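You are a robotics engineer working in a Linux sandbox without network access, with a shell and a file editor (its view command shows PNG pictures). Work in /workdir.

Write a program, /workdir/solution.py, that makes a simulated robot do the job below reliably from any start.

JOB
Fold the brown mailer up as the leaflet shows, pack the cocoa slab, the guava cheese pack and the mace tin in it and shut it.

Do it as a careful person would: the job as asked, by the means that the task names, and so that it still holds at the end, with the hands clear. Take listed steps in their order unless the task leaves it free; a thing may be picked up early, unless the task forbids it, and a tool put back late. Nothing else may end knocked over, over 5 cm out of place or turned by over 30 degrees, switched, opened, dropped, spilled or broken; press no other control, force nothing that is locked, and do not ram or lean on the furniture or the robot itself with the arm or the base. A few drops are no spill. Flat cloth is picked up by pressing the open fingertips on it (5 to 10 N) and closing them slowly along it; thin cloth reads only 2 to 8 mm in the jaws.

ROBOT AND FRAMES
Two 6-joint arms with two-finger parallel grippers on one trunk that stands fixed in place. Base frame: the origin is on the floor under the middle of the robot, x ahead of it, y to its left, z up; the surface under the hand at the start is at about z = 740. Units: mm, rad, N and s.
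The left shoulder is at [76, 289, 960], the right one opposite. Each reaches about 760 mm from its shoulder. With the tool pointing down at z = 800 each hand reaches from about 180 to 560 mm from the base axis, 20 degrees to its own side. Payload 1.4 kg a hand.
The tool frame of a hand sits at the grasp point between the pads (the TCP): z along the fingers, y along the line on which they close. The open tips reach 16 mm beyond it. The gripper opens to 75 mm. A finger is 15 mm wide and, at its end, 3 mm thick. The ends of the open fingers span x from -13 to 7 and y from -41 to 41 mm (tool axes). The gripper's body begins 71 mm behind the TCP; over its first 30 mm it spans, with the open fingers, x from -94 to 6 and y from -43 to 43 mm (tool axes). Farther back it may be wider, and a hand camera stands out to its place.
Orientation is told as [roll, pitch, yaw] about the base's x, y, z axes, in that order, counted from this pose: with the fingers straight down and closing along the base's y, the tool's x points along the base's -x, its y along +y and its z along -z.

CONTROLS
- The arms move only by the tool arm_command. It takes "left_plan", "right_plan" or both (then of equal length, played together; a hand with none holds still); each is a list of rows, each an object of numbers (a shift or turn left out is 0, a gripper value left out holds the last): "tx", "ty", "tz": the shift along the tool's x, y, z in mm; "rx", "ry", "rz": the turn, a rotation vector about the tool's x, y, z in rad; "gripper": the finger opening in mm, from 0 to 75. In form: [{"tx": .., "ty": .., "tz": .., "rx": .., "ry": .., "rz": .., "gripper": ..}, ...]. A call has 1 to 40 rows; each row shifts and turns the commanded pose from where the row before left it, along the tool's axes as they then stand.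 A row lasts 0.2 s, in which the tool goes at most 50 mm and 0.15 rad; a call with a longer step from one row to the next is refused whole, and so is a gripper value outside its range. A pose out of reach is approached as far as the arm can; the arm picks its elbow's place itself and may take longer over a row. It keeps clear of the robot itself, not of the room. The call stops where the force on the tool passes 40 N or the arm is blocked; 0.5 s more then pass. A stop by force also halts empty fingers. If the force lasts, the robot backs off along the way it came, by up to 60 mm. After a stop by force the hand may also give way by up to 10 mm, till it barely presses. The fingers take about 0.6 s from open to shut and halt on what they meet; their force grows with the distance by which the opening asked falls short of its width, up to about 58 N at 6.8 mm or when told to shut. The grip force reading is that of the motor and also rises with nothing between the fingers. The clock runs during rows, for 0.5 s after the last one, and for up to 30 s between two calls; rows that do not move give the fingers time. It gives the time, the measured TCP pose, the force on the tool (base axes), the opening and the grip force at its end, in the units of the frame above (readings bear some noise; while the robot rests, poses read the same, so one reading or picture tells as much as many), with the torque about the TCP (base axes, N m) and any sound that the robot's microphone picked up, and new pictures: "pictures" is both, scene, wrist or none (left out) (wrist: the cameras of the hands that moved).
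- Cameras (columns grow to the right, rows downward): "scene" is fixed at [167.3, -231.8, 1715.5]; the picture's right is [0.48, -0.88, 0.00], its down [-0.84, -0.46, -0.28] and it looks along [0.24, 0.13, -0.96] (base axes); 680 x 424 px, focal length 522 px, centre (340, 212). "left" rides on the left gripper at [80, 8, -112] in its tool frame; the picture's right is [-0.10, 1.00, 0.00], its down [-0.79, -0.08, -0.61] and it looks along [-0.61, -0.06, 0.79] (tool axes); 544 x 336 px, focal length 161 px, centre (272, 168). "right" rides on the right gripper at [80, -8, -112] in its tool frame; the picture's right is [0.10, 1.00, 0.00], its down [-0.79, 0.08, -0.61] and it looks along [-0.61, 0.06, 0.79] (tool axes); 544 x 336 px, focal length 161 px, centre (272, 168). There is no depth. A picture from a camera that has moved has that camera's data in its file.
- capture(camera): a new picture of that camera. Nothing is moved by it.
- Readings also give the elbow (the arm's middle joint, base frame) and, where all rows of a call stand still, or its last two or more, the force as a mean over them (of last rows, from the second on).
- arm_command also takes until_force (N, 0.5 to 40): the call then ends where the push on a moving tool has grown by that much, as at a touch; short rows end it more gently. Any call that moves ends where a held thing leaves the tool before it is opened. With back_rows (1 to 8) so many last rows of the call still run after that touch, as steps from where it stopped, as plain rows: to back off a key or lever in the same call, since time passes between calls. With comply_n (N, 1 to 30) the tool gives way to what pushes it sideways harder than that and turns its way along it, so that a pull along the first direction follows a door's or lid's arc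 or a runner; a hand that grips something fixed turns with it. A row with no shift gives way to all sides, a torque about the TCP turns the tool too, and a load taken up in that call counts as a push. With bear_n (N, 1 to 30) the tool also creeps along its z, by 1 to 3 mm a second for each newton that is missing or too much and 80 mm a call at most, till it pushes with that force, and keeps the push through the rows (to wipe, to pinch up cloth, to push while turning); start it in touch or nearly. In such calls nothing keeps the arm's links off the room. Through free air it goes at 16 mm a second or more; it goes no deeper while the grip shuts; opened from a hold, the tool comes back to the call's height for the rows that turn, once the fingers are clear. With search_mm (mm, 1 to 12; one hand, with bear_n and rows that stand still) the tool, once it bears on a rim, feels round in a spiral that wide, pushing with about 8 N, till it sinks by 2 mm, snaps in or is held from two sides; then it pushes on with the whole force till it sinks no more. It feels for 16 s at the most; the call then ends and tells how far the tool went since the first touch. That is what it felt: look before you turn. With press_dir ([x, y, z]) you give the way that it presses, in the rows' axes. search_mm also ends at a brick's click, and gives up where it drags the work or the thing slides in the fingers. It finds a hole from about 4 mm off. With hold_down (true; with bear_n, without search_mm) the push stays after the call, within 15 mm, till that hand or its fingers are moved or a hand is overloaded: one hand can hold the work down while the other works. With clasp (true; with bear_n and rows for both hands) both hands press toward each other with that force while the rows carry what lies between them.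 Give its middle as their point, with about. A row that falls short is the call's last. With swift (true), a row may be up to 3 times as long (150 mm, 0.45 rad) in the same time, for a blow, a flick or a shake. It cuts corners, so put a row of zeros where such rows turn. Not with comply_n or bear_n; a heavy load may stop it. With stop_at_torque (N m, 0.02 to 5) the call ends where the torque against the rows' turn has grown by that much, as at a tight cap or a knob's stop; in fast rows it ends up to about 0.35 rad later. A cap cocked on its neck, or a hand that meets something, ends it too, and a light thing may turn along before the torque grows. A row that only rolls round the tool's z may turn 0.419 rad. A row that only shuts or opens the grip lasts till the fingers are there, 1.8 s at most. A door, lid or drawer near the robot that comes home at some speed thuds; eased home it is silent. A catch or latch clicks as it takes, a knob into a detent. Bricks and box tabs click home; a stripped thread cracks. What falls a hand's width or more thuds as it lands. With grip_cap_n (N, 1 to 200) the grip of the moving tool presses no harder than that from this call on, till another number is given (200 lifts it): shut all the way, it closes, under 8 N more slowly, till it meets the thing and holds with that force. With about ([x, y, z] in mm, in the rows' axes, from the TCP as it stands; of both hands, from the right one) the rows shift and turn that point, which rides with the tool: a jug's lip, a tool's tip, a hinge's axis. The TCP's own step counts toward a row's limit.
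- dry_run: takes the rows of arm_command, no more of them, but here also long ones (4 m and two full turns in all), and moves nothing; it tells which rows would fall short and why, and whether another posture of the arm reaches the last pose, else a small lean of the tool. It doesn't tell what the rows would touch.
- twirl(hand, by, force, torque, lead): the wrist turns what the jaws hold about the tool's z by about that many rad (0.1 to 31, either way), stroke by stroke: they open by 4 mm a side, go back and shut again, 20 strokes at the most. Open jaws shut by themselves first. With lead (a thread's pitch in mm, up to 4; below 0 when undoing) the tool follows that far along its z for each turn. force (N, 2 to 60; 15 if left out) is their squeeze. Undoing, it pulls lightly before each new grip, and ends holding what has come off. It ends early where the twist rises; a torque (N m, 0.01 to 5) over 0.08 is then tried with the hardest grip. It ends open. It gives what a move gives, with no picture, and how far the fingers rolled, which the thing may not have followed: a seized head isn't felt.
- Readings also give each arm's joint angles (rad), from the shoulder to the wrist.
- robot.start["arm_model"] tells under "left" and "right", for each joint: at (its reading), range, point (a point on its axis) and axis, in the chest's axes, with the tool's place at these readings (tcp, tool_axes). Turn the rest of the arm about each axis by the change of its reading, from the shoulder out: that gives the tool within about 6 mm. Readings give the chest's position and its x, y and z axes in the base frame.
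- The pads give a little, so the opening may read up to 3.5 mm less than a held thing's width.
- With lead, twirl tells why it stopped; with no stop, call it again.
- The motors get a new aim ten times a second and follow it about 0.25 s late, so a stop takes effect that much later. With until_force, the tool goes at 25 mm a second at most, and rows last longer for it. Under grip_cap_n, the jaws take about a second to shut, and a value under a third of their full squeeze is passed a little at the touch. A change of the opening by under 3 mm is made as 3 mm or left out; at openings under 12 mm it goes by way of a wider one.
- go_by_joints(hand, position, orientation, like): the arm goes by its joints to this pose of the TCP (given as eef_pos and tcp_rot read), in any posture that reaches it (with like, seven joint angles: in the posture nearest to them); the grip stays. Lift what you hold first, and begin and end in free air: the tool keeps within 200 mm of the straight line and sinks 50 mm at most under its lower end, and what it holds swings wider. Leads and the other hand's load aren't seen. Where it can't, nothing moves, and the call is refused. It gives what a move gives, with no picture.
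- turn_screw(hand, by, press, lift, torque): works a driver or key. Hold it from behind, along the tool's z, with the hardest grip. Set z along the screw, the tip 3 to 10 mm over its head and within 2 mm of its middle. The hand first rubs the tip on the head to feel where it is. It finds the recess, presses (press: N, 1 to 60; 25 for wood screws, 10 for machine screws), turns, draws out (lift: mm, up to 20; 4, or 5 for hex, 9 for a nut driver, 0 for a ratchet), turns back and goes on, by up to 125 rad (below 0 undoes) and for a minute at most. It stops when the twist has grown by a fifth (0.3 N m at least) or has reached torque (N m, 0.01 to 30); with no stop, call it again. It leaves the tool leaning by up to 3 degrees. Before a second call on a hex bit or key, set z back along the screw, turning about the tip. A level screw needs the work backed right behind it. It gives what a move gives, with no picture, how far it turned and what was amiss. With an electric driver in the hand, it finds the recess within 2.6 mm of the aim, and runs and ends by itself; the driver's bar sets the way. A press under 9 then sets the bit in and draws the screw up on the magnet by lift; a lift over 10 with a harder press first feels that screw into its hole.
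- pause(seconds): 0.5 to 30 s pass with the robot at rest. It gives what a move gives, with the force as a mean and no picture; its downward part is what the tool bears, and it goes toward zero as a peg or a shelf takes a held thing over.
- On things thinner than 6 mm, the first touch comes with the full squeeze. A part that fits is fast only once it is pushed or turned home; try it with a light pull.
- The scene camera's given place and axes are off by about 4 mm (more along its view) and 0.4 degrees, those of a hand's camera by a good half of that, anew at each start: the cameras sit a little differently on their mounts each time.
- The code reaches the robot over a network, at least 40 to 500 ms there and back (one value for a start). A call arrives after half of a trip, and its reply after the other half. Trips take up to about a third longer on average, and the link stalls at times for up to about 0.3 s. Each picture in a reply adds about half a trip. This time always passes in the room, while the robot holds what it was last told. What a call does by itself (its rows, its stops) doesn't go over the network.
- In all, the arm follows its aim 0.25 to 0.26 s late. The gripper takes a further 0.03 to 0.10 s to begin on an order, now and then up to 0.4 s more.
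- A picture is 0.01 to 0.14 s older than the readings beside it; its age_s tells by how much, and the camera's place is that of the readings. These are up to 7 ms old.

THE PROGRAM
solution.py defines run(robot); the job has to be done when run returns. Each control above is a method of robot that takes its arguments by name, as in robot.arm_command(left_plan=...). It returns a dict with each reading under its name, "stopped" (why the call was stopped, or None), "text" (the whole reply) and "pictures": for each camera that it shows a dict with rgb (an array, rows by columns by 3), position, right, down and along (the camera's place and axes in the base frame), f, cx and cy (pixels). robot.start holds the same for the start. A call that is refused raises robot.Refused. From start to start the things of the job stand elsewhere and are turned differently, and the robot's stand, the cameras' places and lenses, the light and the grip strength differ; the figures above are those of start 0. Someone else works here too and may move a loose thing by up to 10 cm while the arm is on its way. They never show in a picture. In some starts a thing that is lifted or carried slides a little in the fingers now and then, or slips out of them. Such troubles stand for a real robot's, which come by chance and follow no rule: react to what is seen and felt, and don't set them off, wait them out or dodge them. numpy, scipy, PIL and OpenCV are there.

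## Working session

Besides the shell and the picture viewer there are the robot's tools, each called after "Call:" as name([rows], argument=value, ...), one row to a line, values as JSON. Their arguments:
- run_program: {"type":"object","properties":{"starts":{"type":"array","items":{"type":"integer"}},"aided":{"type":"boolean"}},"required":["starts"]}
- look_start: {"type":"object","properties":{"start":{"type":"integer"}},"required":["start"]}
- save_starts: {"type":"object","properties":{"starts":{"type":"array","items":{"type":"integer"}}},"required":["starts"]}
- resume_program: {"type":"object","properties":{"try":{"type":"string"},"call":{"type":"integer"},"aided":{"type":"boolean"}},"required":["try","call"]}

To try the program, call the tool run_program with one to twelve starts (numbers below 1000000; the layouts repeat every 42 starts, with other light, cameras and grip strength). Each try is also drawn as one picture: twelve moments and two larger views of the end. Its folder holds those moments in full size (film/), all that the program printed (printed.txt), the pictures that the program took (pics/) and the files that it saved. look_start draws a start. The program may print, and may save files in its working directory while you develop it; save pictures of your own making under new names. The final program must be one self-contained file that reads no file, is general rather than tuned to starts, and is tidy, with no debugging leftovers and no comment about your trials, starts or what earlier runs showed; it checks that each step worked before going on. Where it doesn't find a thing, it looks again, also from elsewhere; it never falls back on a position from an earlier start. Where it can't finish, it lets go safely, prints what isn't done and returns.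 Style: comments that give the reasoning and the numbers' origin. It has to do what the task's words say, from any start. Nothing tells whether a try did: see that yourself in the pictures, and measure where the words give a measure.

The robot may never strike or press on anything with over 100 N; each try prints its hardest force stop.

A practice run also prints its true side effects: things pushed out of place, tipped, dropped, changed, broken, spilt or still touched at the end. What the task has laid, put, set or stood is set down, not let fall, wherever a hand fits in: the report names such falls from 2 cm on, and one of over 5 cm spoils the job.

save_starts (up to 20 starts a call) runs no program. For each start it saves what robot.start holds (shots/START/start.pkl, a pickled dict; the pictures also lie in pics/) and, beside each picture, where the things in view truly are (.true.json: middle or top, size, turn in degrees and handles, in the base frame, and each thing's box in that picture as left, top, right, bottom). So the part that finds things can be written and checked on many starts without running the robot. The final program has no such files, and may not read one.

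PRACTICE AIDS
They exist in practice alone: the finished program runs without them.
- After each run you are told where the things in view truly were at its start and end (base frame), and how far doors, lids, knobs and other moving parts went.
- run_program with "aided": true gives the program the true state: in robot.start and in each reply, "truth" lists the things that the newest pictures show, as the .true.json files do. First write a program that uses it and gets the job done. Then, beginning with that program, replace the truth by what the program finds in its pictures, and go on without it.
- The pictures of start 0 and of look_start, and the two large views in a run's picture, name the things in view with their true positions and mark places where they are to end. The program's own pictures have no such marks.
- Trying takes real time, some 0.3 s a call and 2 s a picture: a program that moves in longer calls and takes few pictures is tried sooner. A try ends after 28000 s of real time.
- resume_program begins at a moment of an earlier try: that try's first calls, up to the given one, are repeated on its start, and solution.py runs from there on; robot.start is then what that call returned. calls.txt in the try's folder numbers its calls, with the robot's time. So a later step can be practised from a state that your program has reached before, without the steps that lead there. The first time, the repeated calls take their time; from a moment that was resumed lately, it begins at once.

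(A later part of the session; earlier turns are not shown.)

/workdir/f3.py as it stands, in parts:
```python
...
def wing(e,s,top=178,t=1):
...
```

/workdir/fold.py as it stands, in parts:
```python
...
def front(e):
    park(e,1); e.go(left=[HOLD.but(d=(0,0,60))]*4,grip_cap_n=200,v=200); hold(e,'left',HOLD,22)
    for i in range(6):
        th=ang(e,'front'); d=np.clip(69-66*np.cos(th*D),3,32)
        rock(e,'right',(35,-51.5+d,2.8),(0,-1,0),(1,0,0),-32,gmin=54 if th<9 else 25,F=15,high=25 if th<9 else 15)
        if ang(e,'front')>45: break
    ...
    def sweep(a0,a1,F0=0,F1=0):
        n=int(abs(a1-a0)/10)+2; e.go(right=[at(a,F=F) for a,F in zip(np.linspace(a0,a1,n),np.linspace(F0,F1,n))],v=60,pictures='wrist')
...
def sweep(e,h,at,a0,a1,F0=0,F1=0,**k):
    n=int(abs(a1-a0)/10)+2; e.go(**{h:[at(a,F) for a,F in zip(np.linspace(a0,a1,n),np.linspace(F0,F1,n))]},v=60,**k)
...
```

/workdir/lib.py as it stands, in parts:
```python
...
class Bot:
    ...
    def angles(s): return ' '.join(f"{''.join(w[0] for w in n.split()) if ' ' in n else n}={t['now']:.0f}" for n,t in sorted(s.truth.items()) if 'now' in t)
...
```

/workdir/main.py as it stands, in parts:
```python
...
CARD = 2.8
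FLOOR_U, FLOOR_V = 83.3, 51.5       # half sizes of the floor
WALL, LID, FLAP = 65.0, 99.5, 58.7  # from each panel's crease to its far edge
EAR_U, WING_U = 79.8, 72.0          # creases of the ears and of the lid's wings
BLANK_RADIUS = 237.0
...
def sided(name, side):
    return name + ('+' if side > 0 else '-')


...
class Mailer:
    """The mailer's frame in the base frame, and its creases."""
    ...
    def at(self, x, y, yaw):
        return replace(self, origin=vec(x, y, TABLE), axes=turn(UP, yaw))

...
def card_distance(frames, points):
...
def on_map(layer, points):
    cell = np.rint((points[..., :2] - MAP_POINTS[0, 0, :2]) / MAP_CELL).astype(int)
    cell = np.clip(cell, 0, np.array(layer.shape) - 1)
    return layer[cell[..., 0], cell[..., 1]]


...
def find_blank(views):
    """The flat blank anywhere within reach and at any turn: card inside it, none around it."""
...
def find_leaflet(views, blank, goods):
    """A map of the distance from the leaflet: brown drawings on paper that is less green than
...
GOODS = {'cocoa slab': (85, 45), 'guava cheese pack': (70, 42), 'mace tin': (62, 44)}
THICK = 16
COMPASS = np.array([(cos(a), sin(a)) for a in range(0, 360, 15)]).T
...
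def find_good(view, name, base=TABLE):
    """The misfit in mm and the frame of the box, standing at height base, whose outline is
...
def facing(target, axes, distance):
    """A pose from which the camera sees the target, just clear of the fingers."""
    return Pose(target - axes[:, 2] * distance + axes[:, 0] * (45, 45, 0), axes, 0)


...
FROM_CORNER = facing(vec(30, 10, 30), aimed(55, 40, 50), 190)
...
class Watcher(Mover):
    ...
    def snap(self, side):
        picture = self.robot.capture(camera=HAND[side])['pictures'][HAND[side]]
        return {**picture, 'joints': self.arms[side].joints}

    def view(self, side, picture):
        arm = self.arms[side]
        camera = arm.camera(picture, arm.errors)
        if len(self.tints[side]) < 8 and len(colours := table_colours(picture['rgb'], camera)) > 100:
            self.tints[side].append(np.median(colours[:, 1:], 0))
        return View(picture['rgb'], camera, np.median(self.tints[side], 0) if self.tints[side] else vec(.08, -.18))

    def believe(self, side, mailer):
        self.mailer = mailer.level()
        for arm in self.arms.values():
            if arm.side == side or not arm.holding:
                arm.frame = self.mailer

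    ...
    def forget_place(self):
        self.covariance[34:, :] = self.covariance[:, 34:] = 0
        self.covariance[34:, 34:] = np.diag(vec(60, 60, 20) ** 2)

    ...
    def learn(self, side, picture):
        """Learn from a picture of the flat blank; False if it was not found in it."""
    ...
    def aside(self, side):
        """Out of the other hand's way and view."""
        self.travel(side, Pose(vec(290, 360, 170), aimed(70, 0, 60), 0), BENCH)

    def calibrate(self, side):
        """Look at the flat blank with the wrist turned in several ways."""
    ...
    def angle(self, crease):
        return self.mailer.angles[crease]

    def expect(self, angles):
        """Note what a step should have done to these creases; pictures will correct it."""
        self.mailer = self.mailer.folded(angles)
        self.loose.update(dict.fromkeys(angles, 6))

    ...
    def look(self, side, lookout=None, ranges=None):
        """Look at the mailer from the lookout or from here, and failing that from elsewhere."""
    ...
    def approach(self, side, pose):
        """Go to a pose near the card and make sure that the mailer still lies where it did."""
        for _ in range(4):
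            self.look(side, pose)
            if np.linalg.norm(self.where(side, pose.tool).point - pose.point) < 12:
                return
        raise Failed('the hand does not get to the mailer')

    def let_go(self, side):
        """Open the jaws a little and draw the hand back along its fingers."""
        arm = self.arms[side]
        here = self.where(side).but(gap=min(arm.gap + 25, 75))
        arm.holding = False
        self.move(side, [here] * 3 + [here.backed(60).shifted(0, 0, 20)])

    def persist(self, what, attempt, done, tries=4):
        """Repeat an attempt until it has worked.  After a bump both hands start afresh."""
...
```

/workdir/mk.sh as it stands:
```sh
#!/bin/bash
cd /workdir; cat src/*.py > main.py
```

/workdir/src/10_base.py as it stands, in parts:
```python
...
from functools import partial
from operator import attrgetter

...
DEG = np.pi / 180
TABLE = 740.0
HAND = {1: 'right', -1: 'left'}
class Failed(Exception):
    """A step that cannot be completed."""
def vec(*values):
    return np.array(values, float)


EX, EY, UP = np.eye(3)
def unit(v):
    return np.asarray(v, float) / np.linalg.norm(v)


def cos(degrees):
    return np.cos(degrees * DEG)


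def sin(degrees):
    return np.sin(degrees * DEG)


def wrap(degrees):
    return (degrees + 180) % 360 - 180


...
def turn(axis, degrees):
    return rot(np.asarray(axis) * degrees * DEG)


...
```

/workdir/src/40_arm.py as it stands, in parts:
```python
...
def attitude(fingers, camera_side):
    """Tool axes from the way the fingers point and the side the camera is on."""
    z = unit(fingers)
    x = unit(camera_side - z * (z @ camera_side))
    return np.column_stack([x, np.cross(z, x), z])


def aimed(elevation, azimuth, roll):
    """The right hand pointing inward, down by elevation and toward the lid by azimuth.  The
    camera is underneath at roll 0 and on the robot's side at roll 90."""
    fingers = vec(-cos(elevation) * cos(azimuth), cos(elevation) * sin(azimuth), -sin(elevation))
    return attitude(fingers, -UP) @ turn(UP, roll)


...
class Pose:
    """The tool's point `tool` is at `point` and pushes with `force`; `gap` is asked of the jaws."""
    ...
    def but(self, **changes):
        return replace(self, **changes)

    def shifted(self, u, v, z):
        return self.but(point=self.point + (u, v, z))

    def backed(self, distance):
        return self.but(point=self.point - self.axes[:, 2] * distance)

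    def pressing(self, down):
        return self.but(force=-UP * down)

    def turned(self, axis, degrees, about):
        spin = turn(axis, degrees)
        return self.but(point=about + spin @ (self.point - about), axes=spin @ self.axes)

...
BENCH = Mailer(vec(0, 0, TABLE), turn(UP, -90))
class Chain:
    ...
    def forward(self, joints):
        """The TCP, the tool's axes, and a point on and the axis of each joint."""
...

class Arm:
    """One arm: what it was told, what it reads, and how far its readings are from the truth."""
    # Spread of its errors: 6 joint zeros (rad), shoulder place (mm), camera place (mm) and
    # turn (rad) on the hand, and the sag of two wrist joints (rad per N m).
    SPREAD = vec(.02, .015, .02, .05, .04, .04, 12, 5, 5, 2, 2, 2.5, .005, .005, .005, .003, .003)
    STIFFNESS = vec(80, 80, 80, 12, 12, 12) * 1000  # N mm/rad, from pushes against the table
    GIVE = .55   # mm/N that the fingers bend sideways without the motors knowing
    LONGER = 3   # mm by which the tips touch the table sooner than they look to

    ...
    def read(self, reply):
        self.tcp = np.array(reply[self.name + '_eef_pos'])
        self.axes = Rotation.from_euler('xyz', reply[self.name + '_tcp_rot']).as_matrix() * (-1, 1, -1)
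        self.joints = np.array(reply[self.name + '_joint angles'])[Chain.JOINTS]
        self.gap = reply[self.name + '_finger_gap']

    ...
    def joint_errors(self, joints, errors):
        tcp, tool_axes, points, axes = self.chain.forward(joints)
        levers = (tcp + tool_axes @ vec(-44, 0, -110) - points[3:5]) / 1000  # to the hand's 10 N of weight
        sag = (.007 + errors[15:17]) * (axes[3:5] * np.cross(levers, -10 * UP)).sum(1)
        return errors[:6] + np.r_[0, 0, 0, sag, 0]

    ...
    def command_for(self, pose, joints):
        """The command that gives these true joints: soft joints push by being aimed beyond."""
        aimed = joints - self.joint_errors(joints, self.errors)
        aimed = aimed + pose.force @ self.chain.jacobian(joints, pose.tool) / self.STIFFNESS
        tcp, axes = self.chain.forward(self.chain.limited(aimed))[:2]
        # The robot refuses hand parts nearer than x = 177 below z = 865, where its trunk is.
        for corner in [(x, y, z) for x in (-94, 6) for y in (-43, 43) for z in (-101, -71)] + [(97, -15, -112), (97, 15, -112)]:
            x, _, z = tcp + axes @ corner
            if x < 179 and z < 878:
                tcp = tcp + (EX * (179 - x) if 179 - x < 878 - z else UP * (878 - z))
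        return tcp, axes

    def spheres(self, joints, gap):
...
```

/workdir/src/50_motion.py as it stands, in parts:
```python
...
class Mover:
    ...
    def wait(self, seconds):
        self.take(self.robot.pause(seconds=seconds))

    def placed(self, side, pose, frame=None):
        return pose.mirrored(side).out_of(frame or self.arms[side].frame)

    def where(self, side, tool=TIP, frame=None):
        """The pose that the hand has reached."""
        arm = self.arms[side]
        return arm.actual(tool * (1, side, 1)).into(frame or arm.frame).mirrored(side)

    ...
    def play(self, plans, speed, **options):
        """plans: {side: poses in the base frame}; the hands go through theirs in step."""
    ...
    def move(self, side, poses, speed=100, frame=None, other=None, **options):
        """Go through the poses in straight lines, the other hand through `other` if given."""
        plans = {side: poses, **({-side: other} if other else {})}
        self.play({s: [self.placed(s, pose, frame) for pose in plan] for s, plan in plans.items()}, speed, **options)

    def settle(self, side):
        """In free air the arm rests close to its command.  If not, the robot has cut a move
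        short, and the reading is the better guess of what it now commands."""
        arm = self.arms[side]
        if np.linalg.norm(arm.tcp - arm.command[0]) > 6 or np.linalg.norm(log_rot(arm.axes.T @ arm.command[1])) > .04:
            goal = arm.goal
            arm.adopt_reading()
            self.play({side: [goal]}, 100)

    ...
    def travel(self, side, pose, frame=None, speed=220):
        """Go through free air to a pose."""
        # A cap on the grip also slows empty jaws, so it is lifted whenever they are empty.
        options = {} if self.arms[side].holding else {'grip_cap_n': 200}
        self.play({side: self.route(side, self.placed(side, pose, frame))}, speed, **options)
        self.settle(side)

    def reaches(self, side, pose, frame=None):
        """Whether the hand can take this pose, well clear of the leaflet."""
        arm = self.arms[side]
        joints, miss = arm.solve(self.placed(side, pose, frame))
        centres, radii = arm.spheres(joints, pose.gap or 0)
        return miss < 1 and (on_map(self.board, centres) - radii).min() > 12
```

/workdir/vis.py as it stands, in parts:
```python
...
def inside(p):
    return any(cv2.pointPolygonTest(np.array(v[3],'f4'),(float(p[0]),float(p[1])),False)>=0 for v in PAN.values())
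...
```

View /workdir/tmp/m.png

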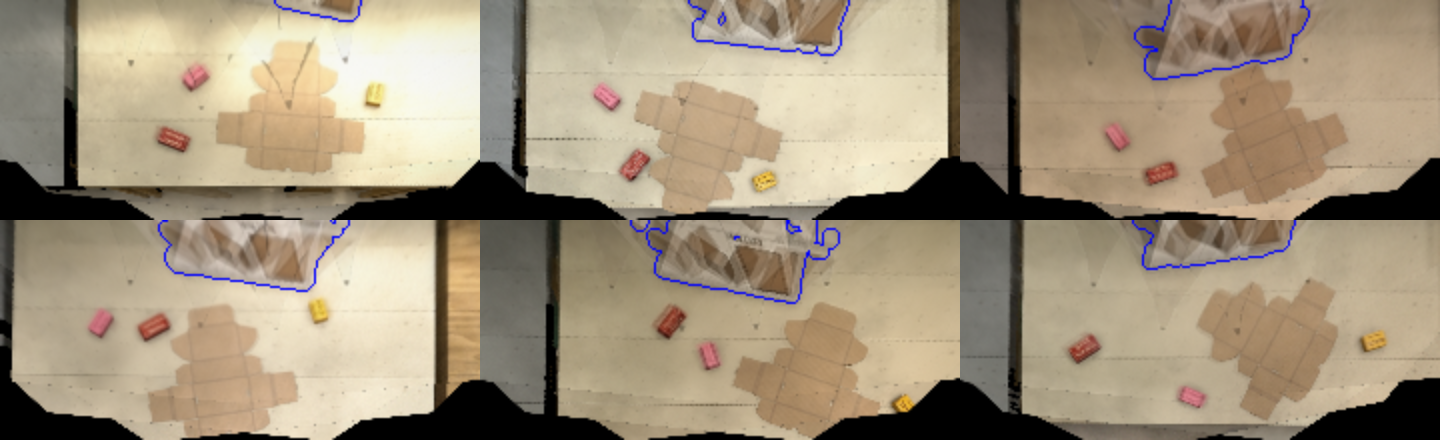

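```bash
cd /workdir && python - <<'E'
def sub(f,a,b):
    s=open(f).read(); assert s.count(a)>=1,(f,a); open(f,'w').write(s.replace(a,b,1))
sub('src/40_arm.py','''        # The robot refuses hand parts nearer than x = 177 below z = 865, where its trunk is.
        for corner in [(x, y, z) for x in (-94, 6) for y in (-43, 43) for z in (-101, -71)] + [(97, -15, -112), (97, 15, -112)]:
            x, _, z = tcp + axes @ corner
            if x < 179 and z < 878:
                tcp = tcp + (EX * (179 - x) if 179 - x < 878 - z else UP * (878 - z))
        return tcp, axes
''','''        return off_trunk(tcp, axes), axes
''')
sub('src/40_arm.py','''class Arm:''','''def off_trunk(tcp, axes):
    """The nearest TCP that the robot accepts: its trunk bars x < 177 below z = 865."""
    body = [(x, y, z) for x in (-94, 6) for y in (-43, 43) for z in (-101, -71)]
    for corner in body + [(97, -15, -112), (97, 15, -112)]:
        x, _, z = tcp + axes @ corner
        if x < 179 and z < 878:
            tcp = tcp + (EX * (179 - x) if 179 - x < 878 - z else UP * (878 - z))
    return tcp


class Arm:''')
sub('src/50_motion.py','''        return miss < 1 and (on_map''','''        tcp, axes = arm.chain.forward(joints - arm.joint_errors(joints, arm.errors))[:2]
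        return miss + np.linalg.norm(off_trunk(tcp, axes) - tcp) < 1 and (on_map''')
sub('src/50_motion.py','''    def settle(self, side):''','''    def sweep(self, side, path, *stages):
        """Follow path(angle, force) through these (angle, force) stages, 10 degrees at a time."""
        steps = [np.linspace(a, b, int(abs(b[0] - a[0]) / 10) + 2)[1:] for a, b in zip(stages, stages[1:])]
        self.move(side, [path(*step) for step in np.concatenate([stages[:1]] + steps)], 60)

    def follow(self, side, poses, lead=np.zeros(3)):
        """Go through the poses one by one, aiming beyond each by as much as the soft arm has
        lagged so far.  Returns that lead."""
        for pose in poses:
            self.move(side, [pose.shifted(*lead)], 60)
            lead = lead + .8 * (pose.point - self.where(side, pose.tool).point)
            lead = lead * min(1, 35 / np.linalg.norm(lead))
        return lead

    def settle(self, side):''')
E
cat > src/70_table.py <<'E'
# ---------------------------------------------------------------- clearing the table and laying the blank out

def ahead(u, v, z, lean):
    return Pose(vec(u, v, z), attitude(vec(0, sin(lean), -cos(lean)), -EY), 0)


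# Two rounds of views that cover the table within reach; the second is used if the first fails.
SURVEYS = [[ahead(130, 330, 250, 10), Pose(vec(250, 330, 250), aimed(88, 0, 0), 0),
            Pose(vec(430, 330, 230), aimed(88, 0, 0), 0), ahead(340, 400, 230, 20)],
           [ahead(420, 300, 250, 0), Pose(vec(400, 440, 200), aimed(80, 0, 30), 0),
            Pose(vec(230, 420, 250), aimed(80, 0, -30), 0), ahead(200, 280, 250, -10)]]


def take(tilt, lift=0):
    """The jaws across a good, in its frame, with the camera over its near end."""
    return Pose(vec(-3, 0, 4 + lift), aimed(90 - tilt, 0, 0), 70)


def touch(pose, force):
    """Land lightly first: a force that built up in the air would shift the landing."""
    return [pose.shifted(0, 0, 6), pose.pressing(1), pose.pressing(1), pose.pressing(force)]


def apart(a, b):
    return np.linalg.norm((a - b)[..., :2], axis=-1)


class Clearer(Watcher):
    """Finds everything, moves the goods out of the way and drags the blank to where both
    hands can work on it."""
    PACKING_TILT = 25  # the fingers' slanted backs then clear the box's side wall

    def __init__(self, robot):
        super().__init__(robot)
        self.goods = {}
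        self.lead_side = -1    # the hand that raises the back wall; the lid is turned its way
        self.work = None       # where the blank is folded
        self.turntable = None  # where it is turned

    def survey(self, poses):
        shots = []
        for pose in poses:
            for side in sorted(HAND, key=lambda s: s * self.arms[s].tcp[1]):
                self.travel(side, pose, BENCH)
            shots += [(side, self.snap(side)) for side in HAND]
        return shots

    def note_goods(self, views, names):
        """Note where these goods are; False if one is missing."""
        found = {name: min((find_good(view, name) for view in views), key=itemgetter(0)) for name in names}
        self.goods.update({name: place for name, (misfit, place) in found.items() if misfit < 12})
        return all(misfit < 12 for misfit, _ in found.values())

    def take_stock(self):
        shots = []
        for poses in SURVEYS:
            shots += self.survey(poses)
            views = [self.view(*shot) for shot in shots]
            score, blank = find_blank(views)
            if score < .45:
                continue
            self.believe(1, blank)
            self.note_goods(views, GOODS)
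            self.board = find_leaflet(views, blank, self.goods.values())
            if min([self.calibrate(side) for side in HAND]) < 2:
                continue
            # With the arms' errors known, the same pictures give a much truer map.
            views = [self.view(*shot) for shot in shots]
            if self.note_goods(views, GOODS):
                self.board = find_leaflet(views, find_blank(views)[1], self.goods.values())
                return self.choose_places()
        raise Failed('the blank and the three goods were not all found')

    def choose_places(self):
        """As far from the trunk as the leaflet allows, for the hands need room on that side.
        Turning the lid 20 degrees aside gains room for the hand that goes behind it."""
        def room(side, x):
            blank = self.mailer.at(x, -20 * side, -90 - 20 * side)
            corners = [(-55, 275), (55, 275), (-128, 190), (90, 325), (170, 320)]
            return on_map(self.board, np.array([vec(u * side, v, 0) for u, v in corners]) @ blank.axes.T + blank.origin).min()

        options = [(min(room(side, x), 15), x, -side) for side in HAND for x in range(325, 376, 5)]
        _, x, other = max(options)
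        self.lead_side = side = -other
        self.work = self.mailer.at(x, -20 * side, -90 - 20 * side)
        spots = [vec(x, y, TABLE) for x in range(420, 329, -10) for y in (10, 40, -20)]
        self.turntable = max(spots, key=lambda spot: min(on_map(self.board, spot), BLANK_RADIUS + 15))

    # The goods

    def hand_for(self, place):
        return 1 if place.origin[1] < 0 else -1

    def radial(self, side, point):
        """A frame at this point in which the hand comes from its shoulder."""
        x, y, _ = (self.arms[side].chain.points[0] - point) * side
        return BENCH.at(*point[:2], np.arctan2(y, x) / DEG)

    def grip_for(self, place, tilts):
        """A tilt, and the good's frame either way round, with which the hand can take it."""
        side = self.hand_for(place)
        frames = [place.at(*place.origin[:2], place.yaw + flip) for flip in (0, 180)]
        frames.sort(key=lambda frame: abs(wrap(frame.yaw - self.radial(side, place.origin).yaw)))
        return next(((tilt, frame) for tilt in tilts for frame in frames
                     if all(self.reaches(side, take(tilt, lift), frame) for lift in (0, 60))), None)

    def sight(self, name):
        """Look at a good from close by, and again if it is not where it was."""
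        for poses in [None] + SURVEYS:
            if poses and not self.note_goods([self.view(*shot) for shot in self.survey(poses)], [name]):
                continue
            side = self.hand_for(self.goods[name])
            if apart(self.arms[-side].tcp, self.goods[name].origin) < 330:
                self.aside(-side)
            # Glare on its top may hide it from one of these directions, not from all.
            for axes, distance in [(aimed(65, 0, 0), 110), (aimed(45, 0, 0), 170), (aimed(88, 0, 60), 120),
                                   (aimed(88, 0, -60), 120), (aimed(45, 0, 80), 200), (aimed(65, 0, 0), 150)]:
                pose, frame = facing(UP * 8, axes, distance).but(gap=70), self.radial(side, self.goods[name].origin)
                if self.reaches(side, pose, frame):
                    self.travel(side, pose, frame)
                    misfit, place = find_good(self.view(side, self.snap(side)), name)
                    if misfit < 8:
                        moved, self.goods[name] = apart(place.origin, self.goods[name].origin), place
                        if misfit < 3.5 and moved < 40:
                            return place
        raise Failed(f'the {name} is not to be seen')

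    def has(self, side, name):
        return self.arms[side].holding and abs(self.arms[side].gap - GOODS[name][1]) < 7

    def pick(self, name, tilt, frame, lift):
        """Take a good, gently enough for soft food, and lift it."""
        side = self.hand_for(frame)
        self.travel(side, take(tilt, 60), frame)
        misfit, place = find_good(self.view(side, self.snap(side)), name)
        if misfit < 3.5:
            self.goods[name] = place
            if apart(place.origin, frame.origin) > 12:
                return False
            frame = frame.at(*place.origin[:2], frame.yaw + wrap(2 * (place.yaw - frame.yaw)) / 2)
        self.move(side, [take(tilt, 30), take(tilt), take(tilt)], 80, frame)
        self.move(side, [take(tilt).but(gap=0)] * 8, frame=frame, grip_cap_n=7)
        self.arms[side].holding = True
        if not self.has(side, name):
            self.let_go(side)
            return False
        self.move(side, [take(tilt, lift).but(gap=None)], frame=frame)
        return True

    def put(self, side, name, pose, frame, lift):
        """Set the good down from above; False if it is no longer in the jaws."""
        arm, pose = self.arms[side], pose.but(gap=None)
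        self.move(side, [pose] * 2, 60, frame)
        held = self.has(side, name)
        arm.holding = False
        self.move(side, [pose.but(gap=GOODS[name][1] + 9)] * 3 + [pose.shifted(0, 0, lift)], frame=frame)
        return held

    def in_the_way(self, point):
        """Whether the blank, on its way to the work place, or a hand at work would come there."""
        start = self.mailer
        way = [replace(start, origin=start.origin + (self.turntable - start.middle) * part) for part in np.linspace(0, 1, 8)]
        if self.turntable is not None and apart(start.origin, self.work.origin) < 60 and any(start.angles.values()):
            way = [start]
        return (min(apart(point, self.turntable), apart(point, self.work.middle)) < BLANK_RADIUS + 80
                or min(card_distance(blank.frames(), point[None])[0] for blank in way) < 65)

    def free_spot(self, name, side, tilt):
        """A frame out of the way, where that hand can set the good down and take it for packing."""
        others = [place.origin for other, place in self.goods.items() if other != name]
        spots = [vec(x, -side * u, TABLE) for x in range(360, 541, 20) for u in range(300, 521 if side > 0 else 411, 20)]
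        for spot in sorted(spots, key=lambda spot: apart(spot, vec(400, -side * 360, 0))):
            frame = self.radial(side, spot)
            if (all(apart(spot, other) > 105 for other in others) and not self.in_the_way(spot)
                    and all(self.reaches(side, take(t, 60), frame) for t in (tilt, self.PACKING_TILT))):
                return frame
        return None

    def slide_good(self, name):
        """Slide a good that the jaws cannot take toward the hand's best reach, under a fingertip."""
        place = self.goods[name]
        side = self.hand_for(place)
        way = vec(400, -side * 330, TABLE) - place.origin
        frames = [self.radial(side, place.origin + unit(way) * length) for length in (0, 110)]
        for axes in aimed(65, 0, 0), aimed(45, 0, 0), aimed(105, 0, 0), aimed(35, 0, 0):
            pose = Pose(vec(0, 0, THICK), axes, 0)
            if all(self.reaches(side, pose.shifted(0, 0, lift), frame) for frame in frames for lift in (0, 30)):
                self.travel(side, pose.shifted(0, 0, 30), frames[0])
                self.move(side, touch(pose, 3), 60, frames[0])
                self.move(side, [pose.pressing(3), pose, pose.shifted(0, 0, 40)], 60, frames[1])
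                self.goods[name] = replace(place, origin=frames[1].origin)
                return
        raise Failed(f'the {name} is out of reach')

    def set_aside(self, name):
        """One try at moving a good to a free spot."""
        place = self.sight(name)
        side, grip = self.hand_for(place), self.grip_for(place, (self.PACKING_TILT, 10, 40, -12))
        if not grip:
            return self.slide_good(name)
        spot = self.free_spot(name, side, grip[0])
        if not spot:
            raise Failed(f'there is no room for the {name}')
        # Carried just over the other goods, it has no way to fall.
        if self.pick(name, *grip, 22):
            self.move(side, [take(grip[0], 22).but(gap=None)], 120, spot)
            if self.put(side, name, take(grip[0], 1), spot, 60):
                self.goods[name] = spot

    def clear_table(self):
        for name in sorted(GOODS, key=lambda name: -abs(self.goods[name].origin[1])):
            self.persist(f'the {name} stays in the way', partial(self.set_aside, name),
                         lambda: not self.in_the_way(self.goods[name].origin), 6)

    # The blank

    def find_flat(self):
        """Look at the blank after it has been moved; the picture also improves the arm's model."""
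        self.forget_place()
        side = self.hand_for(self.mailer)
        if not self.learn(side, self.snap(side)):
            self.look(side)

    def drag(self):
        """One stroke toward the work place: first to the turntable, there round by up to 50
        degrees.  Two fingertips draw the blank along, or one where the other cannot reach."""
        blank, twist = self.mailer, wrap(self.work.yaw - self.mailer.yaw)
        last = abs(twist) < 25
        goal = self.work.middle if last else self.turntable
        twist = np.clip(twist, -50, 50) if apart(blank.middle, goal) < 60 else 0
        frames = [BENCH.at(*(blank.middle + (goal - blank.middle) * part)[:2], -90 + twist * (part - .5))
                  for part in np.linspace(0, 1, 5)]
        tips = {}
        for side in HAND:
            # The widest spread at which the fingertip is well inside the card.
            for u in range(110, 50, -5):
                tips[side] = Pose(vec(u, 0, CARD), attitude(vec(-.3, 0, -1), vec(1, -.5, 0)), 0)
                around = self.placed(side, tips[side], frames[0]).point + 14 * np.c_[COMPASS.T, np.zeros(24)]
                if card_distance(blank.frames(), around).max() < 2:
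                    break
        if not all(self.reaches(side, tips[side].shifted(0, 0, 50), frames[0]) for side in HAND):
            side = self.hand_for(blank)
            tips = {side: tips[side].but(point=vec(0, 0, CARD))}
            self.aside(-side)
        for side in sorted(tips, key=lambda s: -apart(self.arms[s].tcp, blank.middle)):
            self.travel(side, tips[side].shifted(0, 0, 50), frames[0])
        self.find_flat()
        if apart(self.mailer.middle, blank.middle) > 12:
            return

        def go(frame, poses, speed=60):
            self.play({side: [self.placed(side, pose, frame) for pose in poses(side)] for side in tips}, speed)

        force, lead = 7 / len(tips), dict.fromkeys(tips, np.zeros(3))
        go(frames[0], lambda side: touch(tips[side], force))
        self.play({side: [self.placed(side, tips[side].pressing(force), f) for f in frames[1:]] for side in tips}, 60)
        for _ in range(2):  # the soft arms lag by a centimetre or two
            for side in tips:
                lead[side] = lead[side] + (tips[side].point - self.where(side, frame=frames[-1]).point) * (1, 1, 0)
            go(frames[-1], lambda side: [tips[side].pressing(force).shifted(*lead[side])])
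        go(frames[-1], lambda side: [tips[side], tips[side].shifted(0, 0, 90)], 100)
        axes = turn(UP, twist) @ blank.axes
        self.believe(1, Mailer(goal - axes[:, 1] * 45, axes))
        self.find_flat()

    def lay_out(self):
        self.persist('the blank could not be dragged into place', self.drag,
                     lambda: apart(self.mailer.origin, self.work.origin) < 10 and abs(wrap(self.mailer.yaw - self.work.yaw)) < 4, 14)
        for side in HAND:
            self.calibrate(side)


E
sed -i 's/from operator import attrgetter/from operator import attrgetter, itemgetter/' src/10_base.py
cat > src/80_fold.py <<'E'
# ---------------------------------------------------------------- folding the box

FRONT_CREASE, BACK_CREASE = vec(0, -FLOOR_V, CARD / 2), vec(0, FLOOR_V, CARD / 2)
SIDE_CREASE = vec(FLOOR_U, 0, CARD / 2)

# Closed fingers that pin the card down, each clear of the panel being raised meanwhile.
PIN_FOR_FRONT = Pose(vec(25, 28, CARD), attitude(vec(-.7, 0, -1), -EY), 0)
PIN_FOR_BACK = Pose(vec(25, -15, CARD), attitude(vec(-.3, 0, -1), EX), 0, vec(6, 0, 16))
PIN_OUTSIDE = Pose(vec(137, 0, CARD), attitude(vec(-.7, 0, -1), -EY), 0)
# The jaws across the upright front wall; the higher grip also clears a finished side wall.
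LOW_PINCH = Pose(vec(45, -FLOOR_V, 42), aimed(40, 0, 0), 0)
HIGH_PINCH = Pose(vec(42, -FLOOR_V, 50), aimed(46, 0, 0), 0)


def risen(out, angle):
    """Along a panel that has risen by this angle from the direction out, and the way it goes on."""
    return out * cos(angle) + UP * sin(angle), UP * cos(angle) - out * sin(angle)


def fingertip(gap, which):
    """The point of one finger (which = 1 or -1, along the tool's y)."""
    return vec(6, which * gap / 2, 16)


def straddle(tilt, lean=0):
    """Jaws that close along v, pointing toward the lid by tilt and inward by lean.  Finger 1 is in front."""
    return attitude(vec(0, sin(tilt), -cos(tilt)), EX) @ turn(EY, -lean)


def rocker(tilt, width, gap=None):
    """The rear fingertip on the floor just behind the front crease, with the jaws this wide."""
    return Pose(vec(35, 3 - FLOOR_V, CARD), straddle(tilt), gap, vec(0, -width / 2, 16))


def behind_front(angle, force=0, beyond=0):
    """The front finger of the open jaws against the outside of the front wall."""
    along, onward = risen(-EY, angle)
    reach = np.interp(angle, [4, 22, 45, 90, 150], [62, 57, 52, 52, 54]) + beyond
    return Pose(FRONT_CREASE + EX * 24 + along * reach, straddle(np.interp(angle, [0, 45], [16, 22]), 22),
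                75, fingertip(75, 1), onward * force)


def behind_back(angle, force=0, low=False):
    """Closed fingers, from the side, behind the back wall and what hangs on it.  They bear on
    the flap, where little force is needed, or low on the lid; past upright, on the wall itself."""
    along, onward = risen(EY, angle)
    if low:
        u, reach = np.interp(angle, [45, 90, 120], [52, 50, 45]), np.interp(angle, [50, 95, 120], [84, 80, 57])
        behind = np.interp(angle, [30, 90, 150], [4, 1.5, 3])
    else:
        u, reach = np.interp(angle, [15, 45, 90], [35, 40, 45]), np.interp(angle, [40, 92, 120], [172, 165, 57])
        behind = np.interp(angle, [15, 45, 90, 150], [22, 11, 1.5, 3])
    elevation = np.interp(angle, [15, 30, 80, 115], [25, 18, 17, 45])
    return Pose(BACK_CREASE + EX * u + along * reach - onward * behind, aimed(elevation, 0, 90),
                0, fingertip(0, 1), onward * force)


def scheduled(table, angle):
    """The attitude at this angle, from rows of (angle, elevation, azimuth, roll)."""
    angles, *columns = np.array(table).T
    return aimed(*(np.interp(angle, angles, column) for column in columns))


# Attitudes that keep the hand off the card and the wrist within its range while an ear swings in.
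EAR_ATTITUDES = {
    'back': [(-20, 40, 0, 80), (40, 45, 10, 80), (70, 40, 20, 80), (100, 35, 30, 80), (125, 32, 45, 80), (150, 30, 50, 80)],
    'front': [(-20, 50, 30, 110), (10, 50, 40, 90), (40, 45, 40, 80), (70, 40, 50, 60), (100, 35, 50, 40),
              (125, 35, 40, 30), (150, 40, 20, 20)]}


def behind_ear(wall, angle, force=0):
    """Closed fingers low on an ear's outside; pushed higher up, it would jam on the floor."""
    end = 1 if wall == 'back' else -1
    along, onward = vec(cos(angle), -end * sin(angle), 0), vec(-sin(angle), -end * cos(angle), 0)
    return Pose(vec(EAR_U, 53 * end, 13) + 39 * along - 6 * onward, scheduled(EAR_ATTITUDES[wall], angle),
                0, force=onward * force)


def fork(point, tilt, lean, width, which, force):
    """Jaws that close across a side wall, pointing inward by tilt and toward the lid by lean.
    Finger 1 is the upper or inner one."""
    return Pose(point + EY * 5, aimed(90 - tilt, 0, 90) @ turn(EY, -lean), width, fingertip(width, which), force)


def under_side(angle, force=0):
    """The upper finger under the side's three panels, which rise as one."""
    along, onward = risen(EX, angle)
    return fork(SIDE_CREASE + along * np.interp(angle, [2, 20, 50], [104, 106, 100]), np.interp(angle, [30, 94], [55, 45]),
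                np.interp(angle, [5, 50], [0, 42]), np.interp(angle, [32, 80], [0, 45]), 1, onward * force)


def over_top(angle, force=0):
    """The same finger, going round the top of the upright outer wall."""
    along, onward = risen(EX, angle)
    return fork(SIDE_CREASE + UP * WALL + along * 35.5, 45, 42, 45, 1, onward * force)


def astride(z, width, gap=None, tilt=0, force=(0, 0, 0)):
    """The outer fingertip against the upright outer wall at height z, the other finger inside."""
    return fork(vec(FLOOR_U + 2.2, 0, z), tilt, 42, width, -1, vec(*force)).but(gap=width if gap is None else gap)


WALL_GRIP = astride(30, 9, 0)


class Folder(Clearer):
    """Folds the walls.  A crease that is held at some angle for 15 to 25 s springs back to
    about 0.6 of it, so walls and ears are pushed to about 150 degrees to rest upright."""

    def __init__(self, robot):
        super().__init__(robot)
        self.locked = set()  # sides whose tab has clicked home

    def pin(self, side, pose, force, high=70):
        self.approach(side, pose.shifted(0, 0, high))
        self.move(side, touch(pose, force), 60)
        self.arms[side].holding = True

    def unpin(self, side, pose):
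        self.move(side, [pose, pose.shifted(0, 0, 80)], 120)
        self.arms[side].holding = False

    def pinch(self, side, pose):
        """Take the front wall in the jaws and set it upright; the box can then be held, tipped or shifted."""
        if not self.arms[side].holding:
            def across():
                return pose.turned(EX, 90 - self.angle('front'), FRONT_CREASE)

            self.approach(side, across().but(gap=46).backed(50).shifted(0, 0, 25))
            self.move(side, [across().but(gap=46)], 80)
            self.move(side, [across()] * 6, grip_cap_n=20)
            self.arms[side].holding = True
            self.expect({'front': 90})
        self.move(side, [pose] * 2)

    def unpinch(self, side, pose):
        opened = pose.but(gap=40)
        self.move(side, [pose] + [opened] * 3 + [opened.backed(60).shifted(0, 0, 20)], 120)
        self.arms[side].holding = False

    def stand_by(self, side):
        self.travel(side, Pose(vec(240, -10, 140), aimed(70, 0, 45), 0))

    # Front and back wall

    def prise_front(self, side):
        """No finger fits under the flat card.  So one fingertip presses the floor, the other
        finger grips the front wall's cut edge, and the hand rocks back and lifts it."""
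        arm = self.arms[side]
        self.stand_by(-side)
        self.approach(side, rocker(2.5, 75, 75).shifted(0, 0, 25))
        self.look(side, rocker(2.5, 75).shifted(0, 0, 14))
        self.move(side, touch(rocker(2.5, 75), 15), 60)
        self.move(side, [rocker(2.5, 73, 0).pressing(15)] * 4, grip_cap_n=12)
        tilt = 2.5
        for further in -10, -22, -32:
            if arm.gap > 54:  # much less than the wall's height: the edge has slipped
                tilt = further
                self.move(side, [rocker(tilt, arm.gap).pressing(15)])
        if arm.gap > 54:
            self.wait(2)
        width = arm.gap
        self.move(side, [rocker(tilt * .5, width).pressing(15), rocker(tilt * .45, width, 75).pressing(3),
                         rocker(tilt * .45, width), rocker(tilt * .4, width).shifted(0, 0, 10),
                         rocker(tilt * .2, 75).shifted(0, 0, 40)])
        self.measure_front(side)

    def measure_front(self, side):
        self.expect({'front': self.angle('front')})
        self.look(side, facing(vec(50, -60, 10), aimed(45, 0, 90), 130), {'front': (0, 120)})

    def push_front(self, side):
        self.pin(-side, PIN_FOR_FRONT, 26)
        start = max(3, self.angle('front') - 15)
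        self.approach(side, behind_front(start, beyond=15).shifted(0, 0, 40))
        self.move(side, [behind_front(start, beyond=15), behind_front(start + 1)], 50)
        self.sweep(side, behind_front, (start + 1, 0), (max(45, start + 10), 3), (100, 4.5), (135, 6), (152, 14))
        self.wait(25)
        self.sweep(side, behind_front, (152, 3), (80, 0))
        self.move(side, [behind_front(75).shifted(0, -5, 50)])
        self.unpin(-side, PIN_FOR_FRONT)
        self.stand_by(-side)
        # On the way the ears meet the flat side walls and are bent back.
        self.expect({'front ear+': -20, 'front ear-': -20})
        self.measure_front(side)

    def raise_front(self):
        side = -self.lead_side
        self.persist('the front wall would not stand',
                     lambda: self.push_front(side) if self.angle('front') > 8 else self.prise_front(side),
                     lambda: self.angle('front') > 72, 12)

    def measure_back(self, side):
        self.expect({'back': self.angle('back'), 'lid': 0, 'flap': 0})
        self.look(side, facing(vec(50, 70, 50), aimed(40, 0, 90), 170), {'back': (0, 115)})

    def lift_back(self, side):
        """The other hand tips the blank by its front wall, so that a finger gets under the flap."""
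        self.stand_by(side)
        self.pinch(-side, LOW_PINCH)
        under = Pose(vec(30, 226, 4), aimed(36, 0, 90), 0, fingertip(0, 1))
        self.approach(side, under.shifted(100, -5, 35))
        tipped = [LOW_PINCH.turned(EY, angle, EX * 128) for angle in (0, 7, 14)]
        self.move(-side, tipped[1:], 60)
        self.move(side, [under.shifted(70, 0, 0), under], 80)
        self.move(side, [behind_back(15)], 60, other=tipped[::-1])
        self.unpinch(-side, LOW_PINCH)
        self.pin(-side, PIN_FOR_BACK, 22, 80)
        # Beyond 78 degrees the flap would meet the hand that pins the floor.
        self.sweep(side, behind_back, (15, .5), (50, 1.1), (82, 1.2))
        self.wait(6)
        self.sweep(side, behind_back, (82, 1), (30, 0))
        self.move(side, [behind_back(28).shifted(130, 0, 10)])
        self.unpin(-side, PIN_FOR_BACK)
        self.measure_back(side)

    def push_back(self, side):
        self.pin(-side, PIN_OUTSIDE, 26, 80)
        start = min(self.angle('back') - 15, 70)
        self.approach(side, behind_back(start).shifted(110, 0, 10))
        self.move(side, [behind_back(start)])
        self.sweep(side, behind_back, (start, 0), (95, 1.5), (135, 5), (150, 13))
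        self.wait(20)
        self.sweep(side, partial(behind_back, low=True), (150, 4), (80, 0))
        self.move(side, [behind_back(75, low=True).shifted(110, 0, 20)])
        self.unpin(-side, PIN_OUTSIDE)
        self.measure_back(side)

    def raise_back(self):
        side = self.lead_side
        self.persist('the back wall would not stand',
                     lambda: self.push_back(side) if self.angle('back') > 28 else self.lift_back(side),
                     lambda: self.angle('back') > 75, 6)

    def square_up(self, side):
        """With both walls up the box is short, and can be shifted away from the trunk."""
        def room(x):
            return on_map(self.board, np.array([vec(x + 200, y, 0) for y in range(-200, 201, 20)])).min()

        goal = self.mailer.at(max(range(370, 391, 5), key=lambda x: (min(room(x), 10), x)), 0, -90)

        def shift():
            self.stand_by(-side)
            self.pinch(side, LOW_PINCH)
            held, seen = self.arms[side].frame, self.mailer
            spin = goal.axes @ seen.axes.T
            self.arms[side].frame = Mailer(goal.origin + spin @ (held.origin - seen.origin), spin @ held.axes)
            self.move(side, [LOW_PINCH] * 2, 40)
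            self.believe(-side, goal)
            self.look(-side, FROM_CORNER)

        self.persist('the box could not be set square', shift,
                     lambda: apart(self.mailer.origin, goal.origin) < 12 and abs(wrap(self.mailer.yaw + 90)) < 5)

    # Ears and side walls

    def hold_box(self, side, down):
        """Hold the box by its front wall, or by this hand's side wall once that is locked."""
        if side not in self.locked:
            self.pinch(side, LOW_PINCH)
        elif not self.arms[side].holding:
            opened = astride(30, 26)
            self.approach(side, opened.shifted(0, 0, 60))
            self.move(side, [opened], 80)
            self.move(side, [astride(30, width, 0) for width in (20, 14, 9, 9, 9, 9)], grip_cap_n=20)
            self.arms[side].holding = True
        grip = WALL_GRIP if side in self.locked else LOW_PINCH
        self.move(side, [grip.pressing(down)] * 2)
        return grip

    def release_box(self, side):
        if not self.arms[side].holding:
            return
        if side not in self.locked:
            return self.unpinch(side, LOW_PINCH)
        opened = astride(30, 9, 26)
        self.move(side, [WALL_GRIP] + [opened] * 3 + [opened.shifted(0, 0, 60), opened.shifted(90, 0, 70)], 150)
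        self.arms[side].holding = False

    def push_ear(self, side, wall):
        name, path = sided(wall + ' ear', side), partial(behind_ear, wall)
        self.hold_box(-side, 8)
        start = min(self.angle(name), 70) - 30
        self.approach(side, path(start).shifted(50, 0, 45))
        self.move(side, [path(start).shifted(20, 0, 12), path(start)], 80)
        self.sweep(side, path, (start, 0), (max(50, start + 10), 1.8), (95, 2.5), (150, 3.5))
        self.wait(15)
        self.sweep(side, path, (150, 2), (70, 0))
        self.move(side, [path(70).shifted(60, 0, 45)], 120)
        self.expect({name: 90})
        self.look(side, facing(vec(80, 0, 30), aimed(50, 10, 80), 130), {'back': (50, 110), name: (-40, 130)})

    def right_back(self, side):
        """An ear leaves its wall leaning out, and would then keep the side wall's top from closing."""
        path = partial(behind_back, low=True)
        self.hold_box(-side, 8)
        start = min(self.angle('back'), 80) - 18
        self.approach(side, path(start).shifted(110, 0, 10))
        self.move(side, [path(start)], 120)
        self.sweep(side, path, (start, 0), (99, 1.5))
        self.wait(2)
        self.move(side, [path(70), path(70).shifted(120, 0, 10)])
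        self.measure_back(side)

    def roll_side(self, side):
        """Raise the outer wall, roll the inner one over the ears, and lock its tab in the floor."""
        holder = -side
        grip = self.hold_box(holder, 0)
        self.approach(side, under_side(2).shifted(65, 0, 50))
        # The holder tips the box until the finger can slip under the side's end.
        pivot, most = (FLOOR_U + CARD / 2, 7) if holder in self.locked else (128, 11)
        tipped = [grip.turned(EY, angle, EX * pivot) for angle in (0, most / 2, most)]
        self.move(holder, tipped[1:], 60)
        self.move(side, [under_side(2).shifted(50, 0, 0), under_side(2).shifted(-8, 0, 0)], 80)
        self.move(holder, tipped[1::-1] + [grip.pressing(8)], 60)
        self.sweep(side, under_side, (3, 0), (60, 1.2), (94, 1.4))
        self.move(side, [over_top(angle, 3) for angle in (105, 118, 132, 145)], 40)
        if holder in self.locked:
            self.release_box(holder)  # there is no room for it beside the upright fork
        self.move(side, [astride(55, 45, tilt=30, force=(-2, 0, -2.5)), astride(55, 45, tilt=20, force=(-1, 0, -3)),
                         astride(55, 45, tilt=10, force=(0, 0, -3)), astride(55, 45, force=(0, 0, -3))], 40)
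        self.move(side, [astride(38, 45, force=(0, 0, -2.5)), astride(15, 45, force=(0, 0, -2))], 40)
        if self.lock(side):
            self.locked.add(side)
            self.expect({sided('outer', side): 90, sided('top', side): 82, sided('inner', side): 98})
        self.move(side, [astride(20, 24).shifted(0, 0, 80)], 120)
        self.look(side, FROM_CORNER, None if side in self.locked else {
            sided('outer', side): (0, 100), sided('top', side): (0, 100), sided('inner', side): (0, 130)})

    def lock(self, side):
        """A hard squeeze low down brings the tab over its slot; a light grip then drags the
        inner wall down until it clicks.  The grip only eases by opening."""
        arm, clicks = self.arms[side], self.clicks
        for squeeze in 25, 35, 40, 35, 40:
            widths = [w for w in (40, 33, 26, 20, 15, 11) if w < arm.gap] + [10] * 5
            self.move(side, [astride(16, width, 0) for width in widths], 60, grip_cap_n=squeeze)
            for down in 8, 13, 17:
                if arm.gap < 10 and self.clicks == clicks:
                    self.move(side, [astride(20, 9, 0, force=(0, 0, -down))] * 3, grip_cap_n=10)
            self.move(side, [astride(18, width, 26) for width in (15, 22, 26)], 60)
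            if self.clicks > clicks:
                return True
        return False

    def fold_side(self, side):
        for wall in ('front', 'back') if self.locked else ('back', 'front'):
            self.persist(f'a {wall} ear would not stay in', partial(self.push_ear, side, wall),
                         lambda: self.angle(sided(wall + ' ear', side)) > 72)
        if not self.locked:
            self.persist('the back wall would not stay upright', partial(self.right_back, side),
                         lambda: self.angle('back') > 82)
        self.persist('a side wall would not lock', partial(self.roll_side, side), lambda: side in self.locked, 3)
        self.release_box(-side)


E
cat > src/90_close.py <<'E'
# ---------------------------------------------------------------- packing and shutting

LID_CREASE = BACK_CREASE + UP * WALL
WING_ATTITUDES = [(-30, 25, -10, 80), (0, 25, 0, 80), (40, 25, 5, 80), (70, 25, 15, 80), (100, 25, 30, 80),
                  (130, 25, 42, 65), (175, 25, 48, 45)]


def behind_wing(angle, force=0):
    """Closed fingers on the outside of a wing of the upright lid, which gives forward a little."""
    along, onward = vec(cos(angle), -sin(angle), 0), vec(-sin(angle), -cos(angle), 0)
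    crease = vec(WING_U, FLOOR_V + np.interp(angle, [0, 30, 70, 120], [0, -7, -6, 0]), 108)
    return Pose(crease + along * np.interp(angle, [30, 70], [44, 41]) - 5 * onward, scheduled(WING_ATTITUDES, angle),
                0, force=onward * force)


def lid_and_flap(lid, flap):
    """The flap's crease, and along the lid and along the flap, with the lid this far from upright."""
    along_lid, along_flap = risen(EY, 90 + lid)[0], risen(EY, 90 + lid + flap)[0]
    return LID_CREASE + LID * along_lid, along_lid, along_flap


def flap_pinch(lid, flap, gap=0):
    crease, _, along = lid_and_flap(lid, flap)
    return Pose(crease + 28 * along + 25 * EX, attitude(-EX * cos(58) - along * sin(58), EX - along), gap)


def cup(lid, flap, down=0):
    """Open jaws over the corner of lid and flap; the front finger curls the flap under."""
    crease, _, along = lid_and_flap(lid, flap)
    point = crease + along * np.interp(lid, [0, 15, 56], [49, 45, 40]) + np.cross(along, EX) * CARD / 2 + 15 * EX
    axes = turn(EY, np.interp(lid, [0, 56], [32, 15])) @ straddle(np.interp(lid, [0, 10, 38, 56], [15, 10, 8, 22]))
    return Pose(point, axes, 45, fingertip(45, 1), -UP * down)


def on_lid(lid, back, tilt, gap, down):
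    """The rear fingertip on the lid, this far back from its front edge."""
    crease, along, _ = lid_and_flap(lid, 0)
    return Pose(crease - along * back + np.cross(along, EX) * CARD / 2 + 15 * EX, turn(EY, 15) @ straddle(tilt),
                gap, fingertip(gap, -1), -UP * down)


class Packer(Folder):
    """Packs the goods and shuts the lid."""

    def __init__(self, robot):
        super().__init__(robot)
        self.packed = []

    def put_in(self, name):
        """One try at laying a good on the stack in the middle of the box."""
        place = self.sight(name)
        side, grip = self.hand_for(place), self.grip_for(place, [self.PACKING_TILT])
        if not grip:
            return self.set_aside(name)
        self.stand_by(-side)
        if not self.pick(name, *grip, 22):
            return
        pose = take(self.PACKING_TILT, CARD + THICK * len(self.packed) + 1).shifted(0, -1, 0).but(gap=None)
        # Low as far as the box, then up beside it and in over the rim, in front of the wing.
        self.move(side, [pose.but(point=vec(220, -12, 26))], 120)
        self.move(side, [pose.but(point=vec(190, -12, 95))], 120)
        self.look(side)
        if not self.has(side, name):
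            return self.let_go(side)
        self.move(side, [pose.but(point=vec(27, -8, 95)), pose.but(point=vec(-3, -1, 85))], 120)
        if self.put(side, name, pose, None, 90 - pose.point[2]):
            self.packed.append(name)
            del self.goods[name]
        self.move(side, [pose.but(point=vec(240, -20, 130))], 150)

    def pack(self, name):
        self.persist(f'the {name} could not be packed', partial(self.put_in, name), lambda: name in self.packed, 7)

    def lean(self):
        return self.angle('back') + self.angle('lid') - 90

    def push_wing(self, side):
        name = sided('wing', side)
        self.stand_by(side)
        self.pinch(-side, HIGH_PINCH)
        self.move(-side, [HIGH_PINCH.pressing(8)])
        start = min(self.angle(name), 70) - 35
        self.approach(side, behind_wing(start).shifted(70, 0, 5))
        self.move(side, [behind_wing(start)], 120)
        self.sweep(side, behind_wing, (start, 0), (start + 50, 1.2), (100, 2), (150, 2.5), (178, 4))
        self.wait(1)
        self.sweep(side, behind_wing, (178, 2), (70, 0))
        self.move(side, [behind_wing(70).shifted(70, -10, 20)], 120)
        self.unpinch(-side, HIGH_PINCH)
        self.stand_by(-side)
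        self.expect({name: 95, 'lid': self.angle('lid')})
        self.look(side, facing(vec(40, 30, 110), aimed(60, 60, 40), 150), {'lid': (-15, 30), name: (-10, 130)})

    def fold_wing(self, side):
        self.persist('a wing would not stay in', partial(self.push_wing, side),
                     lambda: self.angle(sided('wing', side)) > 84)

    def measure_lid(self, side):
        self.expect({name: self.angle(name) for name in ('lid', 'flap')})
        self.look(side, facing(vec(40, 0, 110), aimed(30, 0, 90), 170), {'lid': (-15, 100), 'flap': (-10, 130)})

    def bend_flap(self, side):
        """A flap that is still straight would tip the lid instead of folding, so it is bent in the jaws."""
        self.stand_by(-side)
        self.approach(side, flap_pinch(self.lean(), self.angle('flap'), 40).backed(50))
        self.move(side, [flap_pinch(self.lean(), self.angle('flap'), 40)], 80)
        self.move(side, [flap_pinch(self.lean(), self.angle('flap'))] * 6, grip_cap_n=15)
        self.move(side, [flap_pinch(0, flap) for flap in np.linspace(self.angle('flap'), 78, 9)[1:]], 80)
        self.wait(12)
        opened = flap_pinch(0, 45, 30)
        self.move(side, [flap_pinch(0, flap) for flap in (65, 55, 45)] + [opened] * 3 + [opened.backed(60)], 80)
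        self.measure_lid(side)

    def tuck(self, side):
        """Curl the flap to 116 degrees and bring the lid down with it until the flap's edge is
        behind the front wall; then the rear finger takes over and presses the lid home."""
        self.stand_by(-side)
        lid, flap = max(self.lean(), 0), self.angle('flap')
        self.approach(side, cup(lid, flap - 8).shifted(90, -10, 25))
        self.move(side, [cup(lid, flap - 8).shifted(0, -8, 12)], 120)
        stages = [(0, 38, 0), (3, 50, 1), (6, 62, 2), (9, 75, 2.5), (12, 90, 3), (14, 104, 3), (16, 116, 3)]
        poses = [cup(max(lid, l), f, down) for l, f, down in stages if f > flap - 5]
        poses += [cup(l, 116, 3) for l in (22, 28, 34, 40, 45, 50) if l > lid]
        poses += [on_lid(*stage) for stage in [(53, 44, 20, 45, 3), (58, 46, 18, 45, 3), (63, 47, 16, 45, 3),
                                               (67, 48, 14, 45, 3), (71, 48, 12, 52, 3), (74, 46, 10, 62, 3),
                                               (78, 45, 8, 75, 4), (83, 44, 5, 75, 5), (88, 43, 2, 75, 7), (90, 43, 2, 75, 12)]]
        self.follow(side, poses)
        self.wait(10)
        here = self.where(side)
        self.move(side, [here, here.shifted(30, 0, 90)], 80)
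        self.wait(3)
        self.measure_lid(side)

    def shut(self):
        self.persist('the flap would not bend', partial(self.bend_flap, 1), lambda: self.angle('flap') > 25)
        self.persist('the lid would not stay shut', partial(self.tuck, 1), lambda: self.lean() > 84)

    def hands_clear(self):
        for side in HAND:
            if self.arms[side].holding:
                self.let_go(side)
        for side in HAND:
            self.aside(side)

    def steps(self):
        return [('finding the things', self.take_stock),
                ('clearing the table', self.clear_table),
                ('laying the blank out', self.lay_out),
                ('the front wall', self.raise_front),
                ('the back wall', self.raise_back),
                ('setting the box square', lambda: self.square_up(-self.lead_side)),
                ('the first side', lambda: self.fold_side(self.lead_side)),
                ('the second side', lambda: self.fold_side(-self.lead_side)),
                *[(f'packing the {name}', partial(self.pack, name)) for name in GOODS],
                *[(f'the {HAND[side]} wing', partial(self.fold_wing, side)) for side in HAND],
                ('shutting the lid', self.shut)]


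E
cat > src/99_run.py <<'E'
def run(robot):
    packer = Packer(robot)
    steps = packer.steps()
    for k, (_, step) in enumerate(steps):
        try:
            step()
        except (Failed, Bumped, robot.Refused) as trouble:
            print(f'Stopped: {trouble}. Not done: {", ".join(name for name, _ in steps[k:])}.')
            break
    else:
        print('The mailer is folded, packed and shut.')
    try:
        packer.hands_clear()
    except (Bumped, robot.Refused) as trouble:
        print(f'The hands could not be drawn clear: {trouble}.')
E
./mk.sh; python -c "import main"; python - <<'E'
import sys; sys.path.insert(0,'/workdir')
from lib import *
import inspect, vis
print(inspect.getsource(vis.true_angles)); print(inspect.getsource(vis.true_pose))
E
```

```text
def true_angles(T): return {k:T[v]['now'] for k,v in TRUTH.items() if v in T}

def true_pose(truth):
    """planar pose of the mailer from the rounded truth entries"""
    T={t['name'].replace('brown mailer ',''):t for t in truth} if isinstance(truth,list) else truth
    m=T['brown mailer']; return m['centre'][0],m['centre'][1],m['yaw']*D
```

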